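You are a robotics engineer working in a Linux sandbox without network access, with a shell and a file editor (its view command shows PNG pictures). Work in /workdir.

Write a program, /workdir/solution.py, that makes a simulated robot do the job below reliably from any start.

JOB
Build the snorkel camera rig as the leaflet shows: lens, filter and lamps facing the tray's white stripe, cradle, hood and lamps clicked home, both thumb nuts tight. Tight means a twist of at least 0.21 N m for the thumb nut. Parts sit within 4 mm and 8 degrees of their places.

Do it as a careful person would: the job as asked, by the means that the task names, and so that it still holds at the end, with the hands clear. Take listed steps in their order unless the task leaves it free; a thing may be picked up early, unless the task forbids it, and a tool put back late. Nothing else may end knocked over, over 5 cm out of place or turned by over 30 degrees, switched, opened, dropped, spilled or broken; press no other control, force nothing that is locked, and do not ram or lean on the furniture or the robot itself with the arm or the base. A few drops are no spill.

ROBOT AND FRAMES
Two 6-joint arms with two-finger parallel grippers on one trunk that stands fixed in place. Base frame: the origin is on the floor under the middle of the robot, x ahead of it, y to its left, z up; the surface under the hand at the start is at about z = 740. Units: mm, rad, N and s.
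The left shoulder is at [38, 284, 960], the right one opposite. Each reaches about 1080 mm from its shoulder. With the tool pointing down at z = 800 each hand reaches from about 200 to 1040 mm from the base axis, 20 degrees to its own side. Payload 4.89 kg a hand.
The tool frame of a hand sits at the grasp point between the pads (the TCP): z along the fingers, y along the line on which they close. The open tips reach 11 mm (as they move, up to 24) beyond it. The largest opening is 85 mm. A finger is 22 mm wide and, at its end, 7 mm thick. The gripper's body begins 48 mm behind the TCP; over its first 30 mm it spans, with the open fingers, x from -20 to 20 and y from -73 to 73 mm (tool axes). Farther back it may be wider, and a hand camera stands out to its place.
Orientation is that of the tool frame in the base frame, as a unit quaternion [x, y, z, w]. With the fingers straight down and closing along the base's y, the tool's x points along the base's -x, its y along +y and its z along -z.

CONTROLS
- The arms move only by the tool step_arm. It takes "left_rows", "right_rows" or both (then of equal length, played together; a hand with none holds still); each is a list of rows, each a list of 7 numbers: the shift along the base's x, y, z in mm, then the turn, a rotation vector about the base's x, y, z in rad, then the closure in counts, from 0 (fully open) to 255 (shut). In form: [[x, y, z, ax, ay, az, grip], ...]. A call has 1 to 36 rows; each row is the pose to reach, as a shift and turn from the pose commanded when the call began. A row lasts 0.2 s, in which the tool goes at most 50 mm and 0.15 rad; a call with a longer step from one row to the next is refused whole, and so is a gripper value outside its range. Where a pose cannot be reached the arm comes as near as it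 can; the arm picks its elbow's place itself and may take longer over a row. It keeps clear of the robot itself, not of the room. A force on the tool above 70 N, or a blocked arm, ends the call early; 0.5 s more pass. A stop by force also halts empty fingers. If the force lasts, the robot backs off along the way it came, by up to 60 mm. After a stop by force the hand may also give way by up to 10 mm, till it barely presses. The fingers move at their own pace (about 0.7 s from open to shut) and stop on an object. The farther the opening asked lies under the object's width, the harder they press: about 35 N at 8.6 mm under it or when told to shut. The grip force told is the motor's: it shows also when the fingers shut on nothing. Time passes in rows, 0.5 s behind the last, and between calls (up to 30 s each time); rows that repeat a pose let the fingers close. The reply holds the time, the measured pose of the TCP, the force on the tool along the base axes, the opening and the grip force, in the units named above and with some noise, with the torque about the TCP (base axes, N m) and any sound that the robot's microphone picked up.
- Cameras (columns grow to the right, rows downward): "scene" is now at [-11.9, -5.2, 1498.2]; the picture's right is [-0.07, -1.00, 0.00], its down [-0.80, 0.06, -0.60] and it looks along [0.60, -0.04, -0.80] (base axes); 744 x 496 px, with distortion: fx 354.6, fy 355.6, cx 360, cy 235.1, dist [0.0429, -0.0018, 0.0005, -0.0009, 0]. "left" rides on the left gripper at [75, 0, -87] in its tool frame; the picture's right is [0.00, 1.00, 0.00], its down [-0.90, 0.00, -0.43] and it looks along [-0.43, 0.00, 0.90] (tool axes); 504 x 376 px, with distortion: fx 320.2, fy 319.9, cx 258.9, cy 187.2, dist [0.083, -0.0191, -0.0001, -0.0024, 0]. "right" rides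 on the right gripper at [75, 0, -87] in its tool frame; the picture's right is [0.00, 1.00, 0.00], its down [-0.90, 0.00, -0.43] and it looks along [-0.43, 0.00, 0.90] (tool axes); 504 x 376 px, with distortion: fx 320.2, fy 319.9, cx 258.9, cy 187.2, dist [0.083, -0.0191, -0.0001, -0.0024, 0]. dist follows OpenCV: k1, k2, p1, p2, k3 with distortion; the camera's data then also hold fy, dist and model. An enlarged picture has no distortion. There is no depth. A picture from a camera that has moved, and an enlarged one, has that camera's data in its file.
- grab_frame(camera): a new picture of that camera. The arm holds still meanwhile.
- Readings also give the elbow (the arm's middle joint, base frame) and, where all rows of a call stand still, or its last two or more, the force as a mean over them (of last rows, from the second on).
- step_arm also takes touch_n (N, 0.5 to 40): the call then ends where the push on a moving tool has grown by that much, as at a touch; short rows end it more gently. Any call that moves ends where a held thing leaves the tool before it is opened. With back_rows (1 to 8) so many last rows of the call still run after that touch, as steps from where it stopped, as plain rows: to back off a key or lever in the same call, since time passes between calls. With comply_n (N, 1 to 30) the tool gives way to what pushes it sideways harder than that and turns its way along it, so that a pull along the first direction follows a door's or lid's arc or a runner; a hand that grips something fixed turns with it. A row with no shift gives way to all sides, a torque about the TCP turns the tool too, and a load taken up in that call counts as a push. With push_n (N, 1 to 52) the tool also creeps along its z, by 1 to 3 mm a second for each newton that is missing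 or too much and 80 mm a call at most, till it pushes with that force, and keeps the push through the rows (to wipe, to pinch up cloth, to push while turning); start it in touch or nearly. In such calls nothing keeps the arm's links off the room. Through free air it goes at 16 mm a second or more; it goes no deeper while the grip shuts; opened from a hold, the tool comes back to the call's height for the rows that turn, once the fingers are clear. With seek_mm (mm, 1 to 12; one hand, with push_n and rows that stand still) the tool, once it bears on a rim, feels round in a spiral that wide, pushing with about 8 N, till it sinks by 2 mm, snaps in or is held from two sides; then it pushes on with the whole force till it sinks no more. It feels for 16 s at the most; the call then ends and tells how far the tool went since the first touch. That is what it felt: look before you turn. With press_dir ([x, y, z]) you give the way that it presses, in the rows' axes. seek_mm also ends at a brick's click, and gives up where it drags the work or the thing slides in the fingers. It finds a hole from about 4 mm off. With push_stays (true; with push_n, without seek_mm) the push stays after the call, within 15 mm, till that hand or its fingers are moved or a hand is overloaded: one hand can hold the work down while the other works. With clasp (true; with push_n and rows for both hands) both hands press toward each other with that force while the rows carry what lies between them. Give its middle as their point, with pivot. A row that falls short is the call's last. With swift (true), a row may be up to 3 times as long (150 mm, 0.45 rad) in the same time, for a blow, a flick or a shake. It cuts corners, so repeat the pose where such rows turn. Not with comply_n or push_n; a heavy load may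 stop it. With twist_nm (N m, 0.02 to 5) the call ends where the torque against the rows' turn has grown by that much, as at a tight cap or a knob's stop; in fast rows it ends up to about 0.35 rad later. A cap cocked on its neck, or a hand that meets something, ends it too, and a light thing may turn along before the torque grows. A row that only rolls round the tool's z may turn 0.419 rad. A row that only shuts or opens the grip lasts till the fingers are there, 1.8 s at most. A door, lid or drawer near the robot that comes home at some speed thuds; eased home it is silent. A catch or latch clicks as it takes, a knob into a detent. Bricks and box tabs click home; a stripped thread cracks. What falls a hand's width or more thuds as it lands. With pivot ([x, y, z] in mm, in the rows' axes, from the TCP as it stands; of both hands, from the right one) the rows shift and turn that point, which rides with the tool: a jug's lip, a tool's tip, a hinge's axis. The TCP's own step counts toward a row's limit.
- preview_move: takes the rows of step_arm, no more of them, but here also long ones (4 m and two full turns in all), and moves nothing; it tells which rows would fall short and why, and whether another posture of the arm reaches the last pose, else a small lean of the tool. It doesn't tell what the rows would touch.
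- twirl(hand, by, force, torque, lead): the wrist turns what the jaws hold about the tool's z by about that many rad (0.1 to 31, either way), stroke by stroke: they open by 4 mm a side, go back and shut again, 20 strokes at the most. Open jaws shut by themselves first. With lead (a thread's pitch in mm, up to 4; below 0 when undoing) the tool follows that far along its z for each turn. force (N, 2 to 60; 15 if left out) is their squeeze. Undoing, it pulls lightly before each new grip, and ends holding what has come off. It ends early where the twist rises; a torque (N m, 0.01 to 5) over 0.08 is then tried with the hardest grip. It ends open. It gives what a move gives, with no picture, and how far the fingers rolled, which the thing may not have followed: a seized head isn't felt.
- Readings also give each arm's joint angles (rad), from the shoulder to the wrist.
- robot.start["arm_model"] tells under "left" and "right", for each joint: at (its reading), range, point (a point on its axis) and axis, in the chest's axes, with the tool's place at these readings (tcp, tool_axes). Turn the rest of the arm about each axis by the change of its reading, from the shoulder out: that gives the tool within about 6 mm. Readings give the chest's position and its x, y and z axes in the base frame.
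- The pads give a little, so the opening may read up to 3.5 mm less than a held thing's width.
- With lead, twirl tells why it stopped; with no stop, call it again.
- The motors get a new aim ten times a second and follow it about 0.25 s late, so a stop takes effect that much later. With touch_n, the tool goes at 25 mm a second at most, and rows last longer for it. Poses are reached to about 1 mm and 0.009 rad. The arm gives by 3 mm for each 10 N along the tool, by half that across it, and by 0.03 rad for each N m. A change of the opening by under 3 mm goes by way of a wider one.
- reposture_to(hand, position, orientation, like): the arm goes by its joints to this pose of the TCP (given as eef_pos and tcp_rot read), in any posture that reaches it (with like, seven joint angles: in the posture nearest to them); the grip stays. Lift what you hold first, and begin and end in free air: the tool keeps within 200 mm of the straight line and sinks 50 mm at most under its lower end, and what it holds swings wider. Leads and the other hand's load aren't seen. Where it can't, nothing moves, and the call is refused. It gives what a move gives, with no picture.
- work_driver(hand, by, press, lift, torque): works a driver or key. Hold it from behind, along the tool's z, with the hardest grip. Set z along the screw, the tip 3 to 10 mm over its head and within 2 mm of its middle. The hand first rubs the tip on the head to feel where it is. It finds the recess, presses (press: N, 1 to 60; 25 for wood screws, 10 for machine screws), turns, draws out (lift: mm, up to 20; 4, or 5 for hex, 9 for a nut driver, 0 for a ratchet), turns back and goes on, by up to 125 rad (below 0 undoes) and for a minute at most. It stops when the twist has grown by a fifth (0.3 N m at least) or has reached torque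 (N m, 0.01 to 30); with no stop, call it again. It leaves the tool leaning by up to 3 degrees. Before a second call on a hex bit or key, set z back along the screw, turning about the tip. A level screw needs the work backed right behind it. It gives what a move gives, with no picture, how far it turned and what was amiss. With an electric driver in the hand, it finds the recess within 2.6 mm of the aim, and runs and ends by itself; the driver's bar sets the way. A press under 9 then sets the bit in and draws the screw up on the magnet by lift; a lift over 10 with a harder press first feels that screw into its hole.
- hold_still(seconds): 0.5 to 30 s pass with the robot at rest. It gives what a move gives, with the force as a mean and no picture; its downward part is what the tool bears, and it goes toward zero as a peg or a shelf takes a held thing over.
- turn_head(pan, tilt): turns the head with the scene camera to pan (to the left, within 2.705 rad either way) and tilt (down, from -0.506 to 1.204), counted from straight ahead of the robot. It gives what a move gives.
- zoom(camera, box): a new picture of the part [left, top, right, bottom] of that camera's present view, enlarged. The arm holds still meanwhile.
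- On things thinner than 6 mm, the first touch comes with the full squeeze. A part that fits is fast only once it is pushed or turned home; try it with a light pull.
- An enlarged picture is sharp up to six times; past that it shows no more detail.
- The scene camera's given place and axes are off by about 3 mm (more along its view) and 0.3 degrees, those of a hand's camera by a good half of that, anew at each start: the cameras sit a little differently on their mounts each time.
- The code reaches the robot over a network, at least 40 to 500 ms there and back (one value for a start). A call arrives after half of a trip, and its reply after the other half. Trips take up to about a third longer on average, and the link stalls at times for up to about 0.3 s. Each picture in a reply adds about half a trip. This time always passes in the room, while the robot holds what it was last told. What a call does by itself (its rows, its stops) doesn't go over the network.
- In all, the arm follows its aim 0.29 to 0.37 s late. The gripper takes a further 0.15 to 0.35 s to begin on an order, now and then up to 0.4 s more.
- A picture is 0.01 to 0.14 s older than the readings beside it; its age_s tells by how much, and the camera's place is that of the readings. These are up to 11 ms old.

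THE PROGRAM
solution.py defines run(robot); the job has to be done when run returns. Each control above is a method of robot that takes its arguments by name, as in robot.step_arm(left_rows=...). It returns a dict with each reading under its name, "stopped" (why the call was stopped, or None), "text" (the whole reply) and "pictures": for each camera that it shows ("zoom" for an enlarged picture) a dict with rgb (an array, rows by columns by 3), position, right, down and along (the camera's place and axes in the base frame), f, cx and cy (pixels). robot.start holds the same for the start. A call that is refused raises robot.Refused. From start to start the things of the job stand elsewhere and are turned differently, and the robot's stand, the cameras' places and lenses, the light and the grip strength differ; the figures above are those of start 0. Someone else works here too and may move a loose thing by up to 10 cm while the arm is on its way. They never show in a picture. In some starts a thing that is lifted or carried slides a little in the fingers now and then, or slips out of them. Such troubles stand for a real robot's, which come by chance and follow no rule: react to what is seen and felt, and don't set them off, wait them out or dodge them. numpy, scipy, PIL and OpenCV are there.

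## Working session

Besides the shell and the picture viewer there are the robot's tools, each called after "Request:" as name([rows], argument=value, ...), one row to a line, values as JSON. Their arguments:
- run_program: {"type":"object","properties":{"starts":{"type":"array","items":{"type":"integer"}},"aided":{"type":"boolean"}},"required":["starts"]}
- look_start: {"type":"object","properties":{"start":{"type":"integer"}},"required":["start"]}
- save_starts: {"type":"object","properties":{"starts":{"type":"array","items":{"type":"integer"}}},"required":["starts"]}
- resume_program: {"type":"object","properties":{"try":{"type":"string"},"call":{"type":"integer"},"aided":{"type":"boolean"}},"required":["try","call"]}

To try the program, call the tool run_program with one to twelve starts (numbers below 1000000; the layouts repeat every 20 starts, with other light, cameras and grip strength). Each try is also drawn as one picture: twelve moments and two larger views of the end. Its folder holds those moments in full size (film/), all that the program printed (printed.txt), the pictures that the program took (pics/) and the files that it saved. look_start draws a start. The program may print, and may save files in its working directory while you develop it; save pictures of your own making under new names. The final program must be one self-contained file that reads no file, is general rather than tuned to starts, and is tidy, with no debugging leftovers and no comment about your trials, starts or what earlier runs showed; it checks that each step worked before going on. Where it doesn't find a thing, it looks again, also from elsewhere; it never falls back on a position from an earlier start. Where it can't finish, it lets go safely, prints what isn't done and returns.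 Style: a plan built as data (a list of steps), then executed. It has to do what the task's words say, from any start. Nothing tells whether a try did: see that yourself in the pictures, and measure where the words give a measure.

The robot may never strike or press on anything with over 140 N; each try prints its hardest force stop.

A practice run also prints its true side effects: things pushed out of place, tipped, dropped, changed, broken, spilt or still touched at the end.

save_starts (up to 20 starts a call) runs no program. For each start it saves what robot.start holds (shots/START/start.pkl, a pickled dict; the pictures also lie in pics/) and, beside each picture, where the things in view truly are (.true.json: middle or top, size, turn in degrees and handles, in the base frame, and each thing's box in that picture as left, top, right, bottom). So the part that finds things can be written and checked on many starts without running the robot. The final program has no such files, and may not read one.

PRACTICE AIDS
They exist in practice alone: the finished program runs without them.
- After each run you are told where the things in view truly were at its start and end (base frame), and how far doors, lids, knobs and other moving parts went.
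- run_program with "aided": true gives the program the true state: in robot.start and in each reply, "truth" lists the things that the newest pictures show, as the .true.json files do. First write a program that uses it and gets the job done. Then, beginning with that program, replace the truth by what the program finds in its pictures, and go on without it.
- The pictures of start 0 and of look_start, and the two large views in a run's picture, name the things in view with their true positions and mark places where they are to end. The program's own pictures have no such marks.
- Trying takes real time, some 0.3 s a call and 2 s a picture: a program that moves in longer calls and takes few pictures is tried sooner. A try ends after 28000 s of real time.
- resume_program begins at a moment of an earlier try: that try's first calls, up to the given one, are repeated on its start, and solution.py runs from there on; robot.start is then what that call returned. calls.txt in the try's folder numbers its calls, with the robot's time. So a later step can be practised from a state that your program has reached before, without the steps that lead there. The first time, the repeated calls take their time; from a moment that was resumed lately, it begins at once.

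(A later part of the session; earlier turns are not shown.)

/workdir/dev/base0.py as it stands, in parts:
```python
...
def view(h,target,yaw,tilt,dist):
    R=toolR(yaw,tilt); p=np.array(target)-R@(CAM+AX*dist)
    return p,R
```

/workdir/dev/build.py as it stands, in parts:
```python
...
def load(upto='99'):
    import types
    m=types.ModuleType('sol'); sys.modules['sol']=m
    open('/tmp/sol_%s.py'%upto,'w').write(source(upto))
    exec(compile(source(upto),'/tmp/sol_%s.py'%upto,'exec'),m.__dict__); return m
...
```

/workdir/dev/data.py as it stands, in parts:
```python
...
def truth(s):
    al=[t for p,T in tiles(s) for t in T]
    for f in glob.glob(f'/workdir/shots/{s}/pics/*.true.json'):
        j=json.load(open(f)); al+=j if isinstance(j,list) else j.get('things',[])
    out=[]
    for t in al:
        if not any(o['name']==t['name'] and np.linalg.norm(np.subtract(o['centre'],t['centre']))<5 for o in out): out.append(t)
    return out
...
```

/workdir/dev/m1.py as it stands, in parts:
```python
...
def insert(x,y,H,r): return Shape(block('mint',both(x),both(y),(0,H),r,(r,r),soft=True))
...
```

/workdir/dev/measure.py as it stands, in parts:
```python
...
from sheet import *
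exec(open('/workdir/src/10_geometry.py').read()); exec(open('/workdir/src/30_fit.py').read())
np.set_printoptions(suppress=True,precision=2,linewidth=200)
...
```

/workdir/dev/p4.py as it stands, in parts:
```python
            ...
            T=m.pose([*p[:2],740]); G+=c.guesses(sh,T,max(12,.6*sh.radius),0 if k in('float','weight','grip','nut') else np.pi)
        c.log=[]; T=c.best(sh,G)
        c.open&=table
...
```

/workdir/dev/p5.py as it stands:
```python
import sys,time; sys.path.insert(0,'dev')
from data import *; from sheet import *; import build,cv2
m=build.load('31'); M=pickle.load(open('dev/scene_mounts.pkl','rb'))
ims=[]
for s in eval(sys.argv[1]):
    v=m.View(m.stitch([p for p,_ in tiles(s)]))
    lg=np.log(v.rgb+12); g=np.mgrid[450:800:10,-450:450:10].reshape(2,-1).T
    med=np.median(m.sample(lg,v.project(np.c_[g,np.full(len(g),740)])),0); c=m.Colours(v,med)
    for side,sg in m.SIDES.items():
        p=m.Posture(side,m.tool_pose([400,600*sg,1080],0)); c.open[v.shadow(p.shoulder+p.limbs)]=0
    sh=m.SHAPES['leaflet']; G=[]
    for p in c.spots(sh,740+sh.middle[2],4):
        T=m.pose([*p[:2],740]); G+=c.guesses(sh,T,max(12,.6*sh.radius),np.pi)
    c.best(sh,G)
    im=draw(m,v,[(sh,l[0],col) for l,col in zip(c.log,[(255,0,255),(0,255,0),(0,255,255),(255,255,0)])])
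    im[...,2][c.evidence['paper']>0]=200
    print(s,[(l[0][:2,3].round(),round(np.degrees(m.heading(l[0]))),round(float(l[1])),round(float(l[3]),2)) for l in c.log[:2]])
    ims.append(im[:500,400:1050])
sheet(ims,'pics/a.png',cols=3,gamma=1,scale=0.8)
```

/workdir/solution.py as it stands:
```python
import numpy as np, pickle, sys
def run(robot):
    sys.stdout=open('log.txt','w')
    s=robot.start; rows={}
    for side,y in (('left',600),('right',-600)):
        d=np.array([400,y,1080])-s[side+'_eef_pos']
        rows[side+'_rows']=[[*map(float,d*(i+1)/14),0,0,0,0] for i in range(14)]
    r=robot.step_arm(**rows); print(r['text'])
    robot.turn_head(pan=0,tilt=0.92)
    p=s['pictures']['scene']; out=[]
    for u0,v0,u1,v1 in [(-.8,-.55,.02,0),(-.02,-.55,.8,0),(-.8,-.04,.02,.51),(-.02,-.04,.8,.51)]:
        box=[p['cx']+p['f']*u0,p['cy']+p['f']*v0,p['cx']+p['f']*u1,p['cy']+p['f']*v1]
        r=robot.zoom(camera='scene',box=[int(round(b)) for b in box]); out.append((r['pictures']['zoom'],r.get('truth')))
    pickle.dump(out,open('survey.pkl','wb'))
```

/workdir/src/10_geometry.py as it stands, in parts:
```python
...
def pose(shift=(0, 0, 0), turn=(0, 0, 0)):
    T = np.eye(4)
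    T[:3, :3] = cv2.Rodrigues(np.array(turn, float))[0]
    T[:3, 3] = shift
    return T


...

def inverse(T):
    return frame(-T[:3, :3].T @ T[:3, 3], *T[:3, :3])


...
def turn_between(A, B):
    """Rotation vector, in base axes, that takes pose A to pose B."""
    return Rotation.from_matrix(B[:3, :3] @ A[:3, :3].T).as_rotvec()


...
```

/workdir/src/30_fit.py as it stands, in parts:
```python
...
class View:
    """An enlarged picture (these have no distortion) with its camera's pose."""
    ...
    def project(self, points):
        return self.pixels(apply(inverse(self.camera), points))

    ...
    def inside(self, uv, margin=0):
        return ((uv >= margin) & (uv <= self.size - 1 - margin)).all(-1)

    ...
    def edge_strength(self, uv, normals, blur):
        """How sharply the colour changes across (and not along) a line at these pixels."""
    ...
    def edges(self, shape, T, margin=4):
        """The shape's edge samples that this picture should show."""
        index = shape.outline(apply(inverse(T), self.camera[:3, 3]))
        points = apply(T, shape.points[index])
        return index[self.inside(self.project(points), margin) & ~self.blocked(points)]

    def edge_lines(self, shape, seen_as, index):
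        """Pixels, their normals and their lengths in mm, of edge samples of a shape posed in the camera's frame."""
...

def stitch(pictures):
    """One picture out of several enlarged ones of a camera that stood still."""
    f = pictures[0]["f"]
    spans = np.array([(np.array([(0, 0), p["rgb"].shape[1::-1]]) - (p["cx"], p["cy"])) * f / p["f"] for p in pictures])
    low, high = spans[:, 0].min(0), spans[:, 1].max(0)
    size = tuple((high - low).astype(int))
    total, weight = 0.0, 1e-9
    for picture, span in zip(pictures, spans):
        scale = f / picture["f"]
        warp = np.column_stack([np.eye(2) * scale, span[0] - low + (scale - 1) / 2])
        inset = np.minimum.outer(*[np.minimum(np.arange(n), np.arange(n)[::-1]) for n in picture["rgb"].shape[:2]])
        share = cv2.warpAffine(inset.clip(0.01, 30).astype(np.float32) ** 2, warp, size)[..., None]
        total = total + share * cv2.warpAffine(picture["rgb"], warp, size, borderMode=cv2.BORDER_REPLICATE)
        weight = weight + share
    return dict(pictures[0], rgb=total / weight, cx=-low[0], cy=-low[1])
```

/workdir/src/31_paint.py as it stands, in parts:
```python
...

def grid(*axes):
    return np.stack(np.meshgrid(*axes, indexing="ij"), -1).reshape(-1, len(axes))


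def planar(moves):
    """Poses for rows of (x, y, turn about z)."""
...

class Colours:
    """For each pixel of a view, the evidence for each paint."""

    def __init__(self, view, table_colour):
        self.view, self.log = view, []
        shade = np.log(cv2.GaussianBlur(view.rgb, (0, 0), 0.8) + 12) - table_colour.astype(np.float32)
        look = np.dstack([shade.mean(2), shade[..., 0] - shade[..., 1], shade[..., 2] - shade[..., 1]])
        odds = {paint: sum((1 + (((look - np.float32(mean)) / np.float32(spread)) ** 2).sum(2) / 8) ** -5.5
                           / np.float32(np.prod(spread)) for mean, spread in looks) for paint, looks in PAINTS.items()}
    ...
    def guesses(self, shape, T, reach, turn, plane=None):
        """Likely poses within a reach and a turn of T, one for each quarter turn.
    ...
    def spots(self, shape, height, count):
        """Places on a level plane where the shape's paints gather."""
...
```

```bash
cd /workdir; export OMP_NUM_THREADS=1 OPENBLAS_NUM_THREADS=1
python - <<'E'
p='src/30_fit.py'; s=open(p).read()
s=s.replace('''def stitch(''','''def trace(view, shape, T, reach, turn):
    """The pose within a reach and a turn of T, on the same level, whose outline lies on the clearest edges."""
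    index = view.edges(shape, T, -np.inf)
    index = index[::len(index) // 100 + 1]
    normals = view.edge_lines(shape, inverse(view.camera) @ T, index)[1]
    shifts = np.arange(-reach, reach + 1, 5.0)
    scores, poses = [], []
    for angle in np.arange(-turn, turn, 5 / shape.radius):
        tried = T @ planar(grid(shifts, shifts, [angle]))
        uv = view.project(shape.points[index] @ tried[0, :3, :3].T + tried[:, None, :3, 3])
        strength = view.edge_strength(uv, normals, 2.0) ** 2
        score = np.where(view.inside(uv, 4), strength / (strength + 0.02 ** 2), 0.5).mean(1)
        scores.append(score.max())
        poses.append(tried[score.argmax()])
    return poses[np.argmax(scores)]


def stitch(''')
open(p,'w').write(s)
p='src/31_paint.py'; s=open(p).read()
a=s.index('def grid('); b=s.index('class Colours')
g=s[a:b]; s=s[:a]+s[b:]
open(p,'w').write(s)
p='src/10_geometry.py'; s=open(p).read()
s=s.replace('def inverse(T):',g+'def inverse(T):')
open(p,'w').write(s)
for f in('dev/p5.py','dev/p4.py'):
    s=open(f).read()
    s=s.replace("T=m.pose([*p[:2],740]); G+=c.guesses(sh,T,max(12,.6*sh.radius),np.pi)","G+=[m.trace(v,sh,m.pose([*p[:2],740],-np.pi/2*m.Z),120,.5)]").replace("740+sh.middle[2],4):\n        G","740+sh.middle[2],1):\n        G")
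    s=s.replace("        c.log=[];","        if k=='leaflet': p=c.spots(sh,740+sh.middle[2],1)[0]; G=[m.trace(v,sh,m.pose([*p[:2],740],-np.pi/2*m.Z),120,.5)]\n        c.log=[];")
    s=s.replace("for p in c.spots(sh,740+sh.middle[2],4):\n            T","for p in c.spots(sh,740+sh.middle[2],4*(k!='leaflet')):\n            T")
    open(f,'w').write(s)
E
(python dev/p4.py "range(10,20)" x > /tmp/b.txt &) ; python dev/p4.py "range(0,10)" x | cut -c1-330; sleep 8; cut -c1-330 /tmp/b.txt
```

```text
0  lea 1.8/0.5 (908 -55 -90) tra 1.4/0.7 D5 bar 1.8/0.8 D6 sta 1.8/0.7 D6 hoo 1.6/0.5 D5 cra 1.7/0.7 D6 cam 1.0/0.8 D7 lam 1.7/0.8 D6 lam 1.7/0.8 flo 1.9/0.8 D4 flo 1.9/0.8 D6 gri 1.8/0.8 D5 gri 1.7/0.8 D7 wei 1.9/0.8 D3 wei 1.8/0.8 D5 nut 1.4/0.7 D4 nut 1.6/0.7 D5 17s
1  lea 1.5/0.6 (1152 15 -97) tra 1.6/0.8 D6 bar 1.8/0.8 D8 sta 1.8/0.7 D8 hoo 1.8/0.6 D6 cra 1.8/0.7 D4 camera NONE [(np.float32(0.6), np.float64(0.26)), (np.float32(0.9), np.float64(0.31)), (np.float32(0.8), np.float64(0.28)), (np.float32(0.9), np.float64(0.23))] lam 1.6/0.8 lam 1.6/0.8 D8 flo 1.9/0.8 D4 flo 1.9/0.8 D5 gri 1.7/
2  lea 1.8/0.7 (879 15 -89) tra 1.3/0.7 D6 bar 1.6/0.8 D8 sta 1.5/0.8 D9 hoo 1.8/0.6 D4 cra 1.4/0.7 D8 cam 1.4/0.8 D9 lam 1.7/0.7 lam 1.7/0.8 D10 flo 1.8/0.8 D8 flo 1.9/0.8 D8 gri 1.8/0.8 D6 gri 1.8/0.8 D5 wei 1.8/0.8 D5 wei 1.7/0.8 D6 nut 1.1/0.7 D6 nut NONE [(np.float32(0.5), np.float64(0.72)), (np.float32(0.5), np.float64(0.7
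3  lea 1.8/0.8 (927 -39 -91) tra 1.5/0.7 D7 bar 1.8/0.8 D5 sta 1.7/0.8 D6 hoo 1.7/0.6 D5 cra 1.7/0.7 D5 cam 1.1/0.8 D6 lam 1.7/0.8 D8 lam 1.2/0.8 flo 1.9/0.8 D7 flo 1.9/0.8 D8 gri 1.8/0.8 D7 gri 1.7/0.8 D8 wei 1.7/0.8 D8 wei 1.8/0.8 D8 nut 1.4/0.7 D6 nut 1.1/0.7 D7 15s
4  lea 1.9/0.6 (1429 141 -94) tra 1.4/0.8 D9 bar 1.7/0.8 D10 sta 1.4/0.8 D13 hoo 1.7/0.6 D10 cra 1.3/0.8 D11 camera NONE [(np.float32(0.9), np.float64(0.26)), (np.float32(0.8), np.float64(0.28)), (np.float32(0.8), np.float64(0.29)), (np.float32(0.7), np.float64(0.26))] lam 1.4/0.8 lam 1.4/0.7 D9 flo 1.9/0.8 D8 flo 1.9/0.8 D9 gri
5  lea 1.4/0.6 (1352 -55 -93) tra 1.5/0.8 D2 bar 1.7/0.8 sta 1.8/0.7 D3 hoo 1.3/0.6 D4 cra 1.6/0.7 D3 camera NONE [(np.float32(0.7), np.float64(0.25)), (np.float32(0.7), np.float64(0.25)), (np.float32(0.7), np.float64(0.3)), (np.float32(0.8), np.float64(0.2))] lam 1.7/0.8 D3 lam 1.7/0.8 flo 1.9/0.8 D3 flo 1.9/0.8 gri 1.8/0.8 D3 
6  lea 1.5/0.7 (1359 -90 -91) tra 1.3/0.8 D8 bar 1.3/0.7 D9 sta 1.7/0.8 D10 hoo 1.6/0.5 D9 cra 1.6/0.7 D8 camera NONE [(np.float32(0.7), np.float64(0.24)), (np.float32(0.7), np.float64(0.24)), (np.float32(0.6), np.float64(0.28)), (np.float32(0.6), np.float64(0.28))] lam 1.6/0.8 D9 lam 0.9/0.7 flo 1.9/0.8 D7 flo 1.9/0.8 D8 gri 1.
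7  lea 1.7/0.7 (968 37 -88) tra 1.6/0.8 D5 bar 1.7/0.8 D5 sta 1.6/0.8 D3 hoo 1.7/0.5 D4 cra 1.3/0.6 D4 cam 1.2/0.8 D5 lam 1.7/0.7 lam 1.6/0.8 D9 flo 1.9/0.8 D7 flo 1.9/0.8 D8 gri 1.8/0.8 D7 gri 1.7/0.8 D8 wei 1.8/0.8 D7 wei 1.7/0.8 D8 nut 1.1/0.7 D7 nut 1.2/0.6 D7 13s
8  lea 1.7/0.6 (984 134 -88) tra 1.4/0.7 D5 bar 1.7/0.8 D5 sta 1.7/0.7 D4 hoo 1.7/0.6 D4 cra 1.5/0.6 D4 cam 1.1/0.7 D5 lam 1.4/0.7 lam 1.4/0.7 D5 flo 1.9/0.8 D4 flo 1.9/0.8 D6 gri 1.7/0.8 D6 gri 1.7/0.8 D6 wei 1.7/0.8 D4 wei 1.8/0.8 D5 nut 1.1/0.7 D5 nut 0.9/0.7 D5 15s
9  lea 1.8/0.7 (907 66 -93) tra 1.6/0.8 D5 bar 1.8/0.8 D6 sta 1.5/0.8 D7 hoo 1.8/0.6 D5 cra 1.8/0.8 D6 cam 1.2/0.7 D6 lam 1.6/0.8 D5 lam 1.7/0.8 flo 1.9/0.8 D4 flo 1.9/0.8 D5 gri 1.8/0.8 D5 gri 1.7/0.8 D6 wei 1.8/0.8 D5 wei 1.8/0.8 D5 nut 0.7/0.7 D6 nut 0.6/0.8 D7 13s
10  lea 1.4/0.6 (1148 12 -92) tra 1.6/0.8 D2 bar 1.8/0.8 sta 1.7/0.8 hoo 1.8/0.6 D3 cra 1.8/0.8 D2 camera NONE [(np.float32(0.6), np.float64(0.27)), (np.float32(0.7), np.float64(0.22)), (np.float32(1.0), np.float64(0.17)), (np.float32(0.8), np.float64(0.18))] lam 1.6/0.8 lam 1.6/0.8 flo 1.9/0.8 flo 1.9/0.8 D3 gri 1.8/0.8 D2 gri 
11  lea 1.8/0.7 (1368 3 -86) tra 1.4/0.8 D6 bar 1.6/0.8 D6 sta 1.7/0.8 D6 hoo 1.6/0.6 D6 cra 1.6/0.7 D6 camera NONE [(np.float32(0.6), np.float64(0.25)), (np.float32(0.6), np.float64(0.29)), (np.float32(0.4), np.float64(0.23)), (np.float32(0.8), np.float64(0.38))] lam 1.7/0.8 D5 lam 1.1/0.7 flo 1.9/0.8 D4 flo 1.9/0.8 D5 gri 1.6/
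12  lea 1.7/0.8 (940 -181 -83) tra 1.5/0.8 bar 1.6/0.7 sta 1.6/0.8 hoo 1.8/0.6 D3 cra 1.7/0.7 cam 1.2/0.7 lam 1.3/0.7 D3 lam 1.0/0.7 flo 1.8/0.8 flo 1.8/0.8 D2 gri 1.6/0.7 D4 gri 1.5/0.8 wei 1.8/0.8 D3 wei 1.7/0.8 nut 1.3/0.7 D3 nut 0.8/0.7 D3 16s
13  lea 1.6/0.7 (1360 -117 -93) tra 1.4/0.8 D3 bar 1.8/0.8 D4 sta 1.8/0.8 D4 hoo 1.8/0.6 D3 cra 1.5/0.7 D3 camera NONE [(np.float32(0.7), np.float64(0.22)), (np.float32(1.1), np.float64(0.25)), (np.float32(0.9), np.float64(0.2)), (np.float32(0.5), np.float64(0.28))] lam 1.1/0.7 lam 1.7/0.7 D7 flo 1.9/0.8 D3 flo 1.5/0.7 D4 gri 1.
14  lea 1.8/0.6 (907 80 -81) tra 1.4/0.8 D2 bar 1.7/0.8 D2 sta 1.7/0.7 D3 hoo 1.8/0.6 D2 cra 1.5/0.7 D2 cam 0.8/0.8 D3 lam 1.6/0.8 lam 1.0/0.7 D2 flo 1.9/0.8 flo 1.9/0.8 D2 gri 1.7/0.8 D2 gri 1.7/0.8 wei 1.9/0.8 D2 wei 1.7/0.8 D3 nut 1.1/0.7 nut 1.0/0.7 16s
15  lea 1.8/0.7 (915 41 -90) tra 1.7/0.8 D4 bar 1.8/0.9 D6 sta 1.5/0.8 D7 hoo 1.8/0.6 D6 cra 1.7/0.7 D5 cam 0.7/0.8 D6 lam 1.7/0.8 lam 1.7/0.7 D6 A-4 flo 1.9/0.8 D4 flo 1.2/0.7 D5 gri 1.8/0.8 D5 gri 1.9/0.8 D4 wei 1.9/0.8 D4 wei 1.8/0.8 D5 nut 1.3/0.7 D4 nut 1.0/0.8 D7 15s
16  lea 1.6/0.8 (935 -47 -89) tray NONE [(np.float32(1.1), np.float64(0.35)), (np.float32(1.0), np.float64(0.31))] bar 1.2/0.6 D92 sta 1.5/0.8 D8 hoo 1.5/0.5 D7 cra 1.4/0.7 D7 camera NONE [(np.float32(0.1), np.float64(0.8))] lam 1.6/0.7 D4 lam 1.2/0.6 flo 1.8/0.8 D4 flo 1.9/0.8 D4 gri 1.7/0.7 D4 gri 1.6/0.8 D4 wei 1.7/0.8 D5 wei
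17  lea 1.9/0.6 (1428 56 -96) tra 1.5/0.7 D10 bar 1.7/0.8 D14 sta 1.6/0.8 D15 hoo 1.8/0.6 D12 cra 1.6/0.7 D11 camera NONE [(np.float32(0.6), np.float64(0.27)), (np.float32(0.4), np.float64(0.35)), (np.float32(1.0), np.float64(0.25)), (np.float32(0.8), np.float64(0.21))] lam 1.3/0.8 D9 lam 1.7/0.8 D14 flo 1.9/0.8 D10 flo 1.8/0.8 
18  lea 1.8/0.7 (892 -38 -89) tra 1.6/0.7 D4 bar 1.8/0.8 D4 sta 1.7/0.8 D2 hoo 1.8/0.6 cra 1.6/0.7 D4 cam 1.3/0.7 D3 lam 1.7/0.8 D15 lam 1.3/0.7 flo 1.9/0.8 D9 flo 2.0/0.8 D9 gri 1.8/0.8 D12 gri 1.8/0.8 D14 wei 1.9/0.8 D11 wei 1.8/0.8 D14 nut 1.3/0.7 D8 nut 1.1/0.7 D10 13s
19  lea 1.6/0.6 (1156 107 -90) tra 1.4/0.8 D4 bar 1.6/0.8 D7 sta 1.7/0.7 D5 hoo 1.5/0.6 D6 cra 1.5/0.7 D4 camera NONE [(np.float32(0.7), np.float64(0.22)), (np.float32(1.1), np.float64(0.22)), (np.float32(0.9), np.float64(0.16)), (np.float32(0.4), np.float64(0.23))] lam 1.7/0.8 lam 1.4/0.7 D3 flo 1.6/0.7 D4 flo 1.9/0.8 D5 gri 1.
```

```bash
cd /workdir; export OMP_NUM_THREADS=1 OPENBLAS_NUM_THREADS=1
python - <<'E'
import sys,pickle,numpy as np; sys.path.insert(0,'dev'); import build
from data import *
m=build.load('31')
from scipy.spatial.transform import Rotation as R
for i in range(0,20,2):
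  s=pickle.load(open(f'shots/{i}/start.pkl','rb')); side='left'
  T=m.pose(s[side+'_eef_pos'],R.from_quat(s[side+'_tcp_rot']).as_rotvec()); p=s['pictures'][side]; v=m.View(p); L=m.inverse(T)@v.told
  sc=s['pictures']['scene']
  t={x['name']:x for x in truth(i)}
  print(i,L[:3,3].round(1),m.turn_between(m.LENS_MOUNT,L).round(3),p['f'],p['cx'],p['cy'],p['rgb'].shape,'|',sc['f'],sc['cx'],sc['cy'],sc['position'],t['dive filter']['yaw'],t['anti-fog insert']['yaw'])
print([k for k in p])
E
grep -h "heard\|snap" runs/00[789]*/log.txt runs/01[0-4]*/log.txt | cut -c1-420 | head -12; grep -h -i "twirl\|twist" runs/01[1-4]*/log.txt | cut -c1-400 | head; grep -n -i -A12 "twirl" runs/013_start0/solution.py | head -50; cat runs/013_start0/printed.txt | head -30
```

```text
0 [ 74.7  -0.5 -87.5] [-0.001  0.    -0.001] 320.2 258.9 187.2 (376, 504, 3) | 354.6 360.0 235.1 [ -11.9   -5.2 1498.2] -107.0 -107.0
2 [ 74.8  -0.6 -87.6] [ 0.001 -0.    -0.001] 320.2 258.9 187.2 (376, 504, 3) | 366.2 360.0 235.1 [ -11.8   11.3 1499.4] -70.0 -70.0
4 [ 75.8   0.2 -87.3] [ 0.001  0.    -0.001] 320.2 258.9 187.2 (376, 504, 3) | 292.6 360.0 235.1 [-5.4000e+00  1.1000e+00  1.5077e+03] -84.0 -84.0
6 [ 75.   -0.5 -87.5] [-0.001 -0.    -0.   ] 320.2 258.9 187.2 (376, 504, 3) | 389.2 360.0 235.1 [  -9.8   -2.1 1501.1] -91.0 -91.0
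8 [ 74.9  -0.4 -87.5] [-0.001 -0.     0.001] 320.2 258.9 187.2 (376, 504, 3) | 338.6 360.0 235.1 [-1.1000e+00  7.3000e+00  1.5168e+03] -101.0 -101.0
10 [ 75.4   0.4 -87.4] [-0.    -0.001 -0.003] 320.2 258.9 187.2 (376, 504, 3) | 290.0 360.0 235.1 [ -10.5  -10.1 1500.9] -88.0 -88.0
12 [ 74.9  -0.1 -87.3] [ 0.001 -0.    -0.   ] 320.2 258.9 187.2 (376, 504, 3) | 370.6 360.0 235.1 [  -9.9   -5.2 1501.1] -90.0 -90.0
14 [ 74.2  -0.2 -87.6] [ 0.002  0.    -0.001] 320.2 258.9 187.2 (376, 504, 3) | 300.2 360.0 235.1 [-1.1800e+01  2.0000e-01  1.4984e+03] -114.0 -114.0
16 [ 75.4  -0.2 -87.4] [-0.    -0.001  0.002] 320.2 258.9 187.2 (376, 504, 3) | 312.2 360.0 235.1 [ -11.3  -14.4 1500.7] -91.0 -91.0
18 [ 75.9  -0.2 -87.4] [ 0.    -0.002 -0.   ] 320.2 258.9 187.2 (376, 504, 3) | 317.8 360.0 235.1 [-1.1400e+01  1.3000e+00  1.4988e+03] -78.0 -78.0
['position', 'right', 'down', 'along', 'f', 'cx', 'cy', 'fy', 'dist', 'model', 'age_s', 'rgb']
insert [568.9   9.6 788.1] F [0.3, -0.6, -1.6] T [0.06, -0.02, 0.01] w 40.0 35.0 stopped in row 4 (left hand): the force on the tool changed by as much as was asked; the commanded pose now lies on the row's line, as far along as the tool got {'heard': 'snap', 'stopped in row 4 (left hand)': "the force on the tool changed by as much as was asked; the commanded pose now lies on the row's line, as far along as the tool 
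press 10 [569.   15.7 814.3] F [-2.3, 1.7, 9.5] T [0.07, 0.14, 0.01] w 48.0 35.1 None {'heard': 'snap'} 152.3
open [562.4 127.1 901.8] F [0.0, -0.1, 0.1] T [-0.04, 0.01, 0.01] w 49.7 0.0 None {'heard': 'thud'} 271.1
open [568.2 115.1 932.1] F [0.3, 0.4, -0.2] T [0.02, 0.02, 0.04] w 58.8 0.1 None {'heard': 'thud'} 762.5
insert [ 569.6 -107.9  941.5] F [-0.6, -0.8, -0.1] T [0.13, -0.04, 0.02] w 35.5 35.1 stopped in row 6 (right hand): the force on the tool changed by as much as was asked; the commanded pose now lies on the row's line, as far along as the tool got {'heard': 'snap', 'stopped in row 6 (right hand)': "the force on the tool changed by as much as was asked; the commanded pose now lies on the row's line, as far along as the
twirl [ 574.4 -109.3  928.7] F [-0.4, -0.3, 1.3] T [0.02, -0.02, 0.02] w 0.0 28.3 the jaws are shut, and hold nothing {'fingers rolled': 0.0, 'strokes': 0} 586.7
twirl [ 569.5 -107.8  906. ] F [-0.5, -0.4, -0.2] T [-0.02, 0.0, 0.0] w 42.6 0.0 None {'fingers rolled': 12.566, 'strokes': 6} 649.4
twirl [ 569.2 -108.2  904.9] F [0.7, -0.3, -0.2] T [-0.01, 0.02, -0.02] w 42.6 0.0 None {'fingers rolled': 12.566, 'strokes': 6} 703.5
twirl [ 569.  -108.2  902.9] F [-0.1, 0.4, 0.2] T [-0.01, -0.01, -0.01] w 43.6 0.1 the twist at the wrist rose to the torque asked for {'fingers rolled': 10.961, 'strokes': 6} 754.6
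twirl [569.1 127.9 912.9] F [0.2, -0.6, 0.1] T [0.01, 0.02, 0.0] w 44.4 0.0 None {'fingers rolled': 17.628, 'strokes': 7} 853.2
twirl [569.4 127.7 910. ] F [-0.2, 0.3, 0.8] T [0.01, 0.0, 0.03] w 43.5 0.1 None {'fingers rolled': 15.708, 'strokes': 6} 916.8
twirl [569.  127.8 909. ] F [0.4, -0.2, -0.5] T [-0.01, 0.03, 0.0] w 42.6 0.0 the twist at the wrist rose to the torque asked for {'fingers rolled': 6.301, 'strokes': 5} 963.6
70:        H.last=robot.twirl(hand='right',by=12.57,force=15,torque=0.3,lead=1.5); R.log('twirl'); print('   z',(R.p-R.base).round(1),H.last[key]); print(H.last['text'][-600:])
71-        R.pic()
72-        r=robot.zoom(camera='scene',box=[130,100,600,400])
73-        print([t for t in r['truth'] if 'nut' in t['name']])
Traceback (most recent call last):
  File "solution.py", line 70, in run
    H.last=robot.twirl(hand='right',by=12.57,force=15,torque=0.3,lead=1.5); R.log('twirl'); print('   z',(R.p-R.base).round(1),H.last[key]); print(H.last['text'][-600:])
                                                                                                                               ~~~~~~^^^^^
KeyError: "right joints allow a turn about the tool's z of"
```

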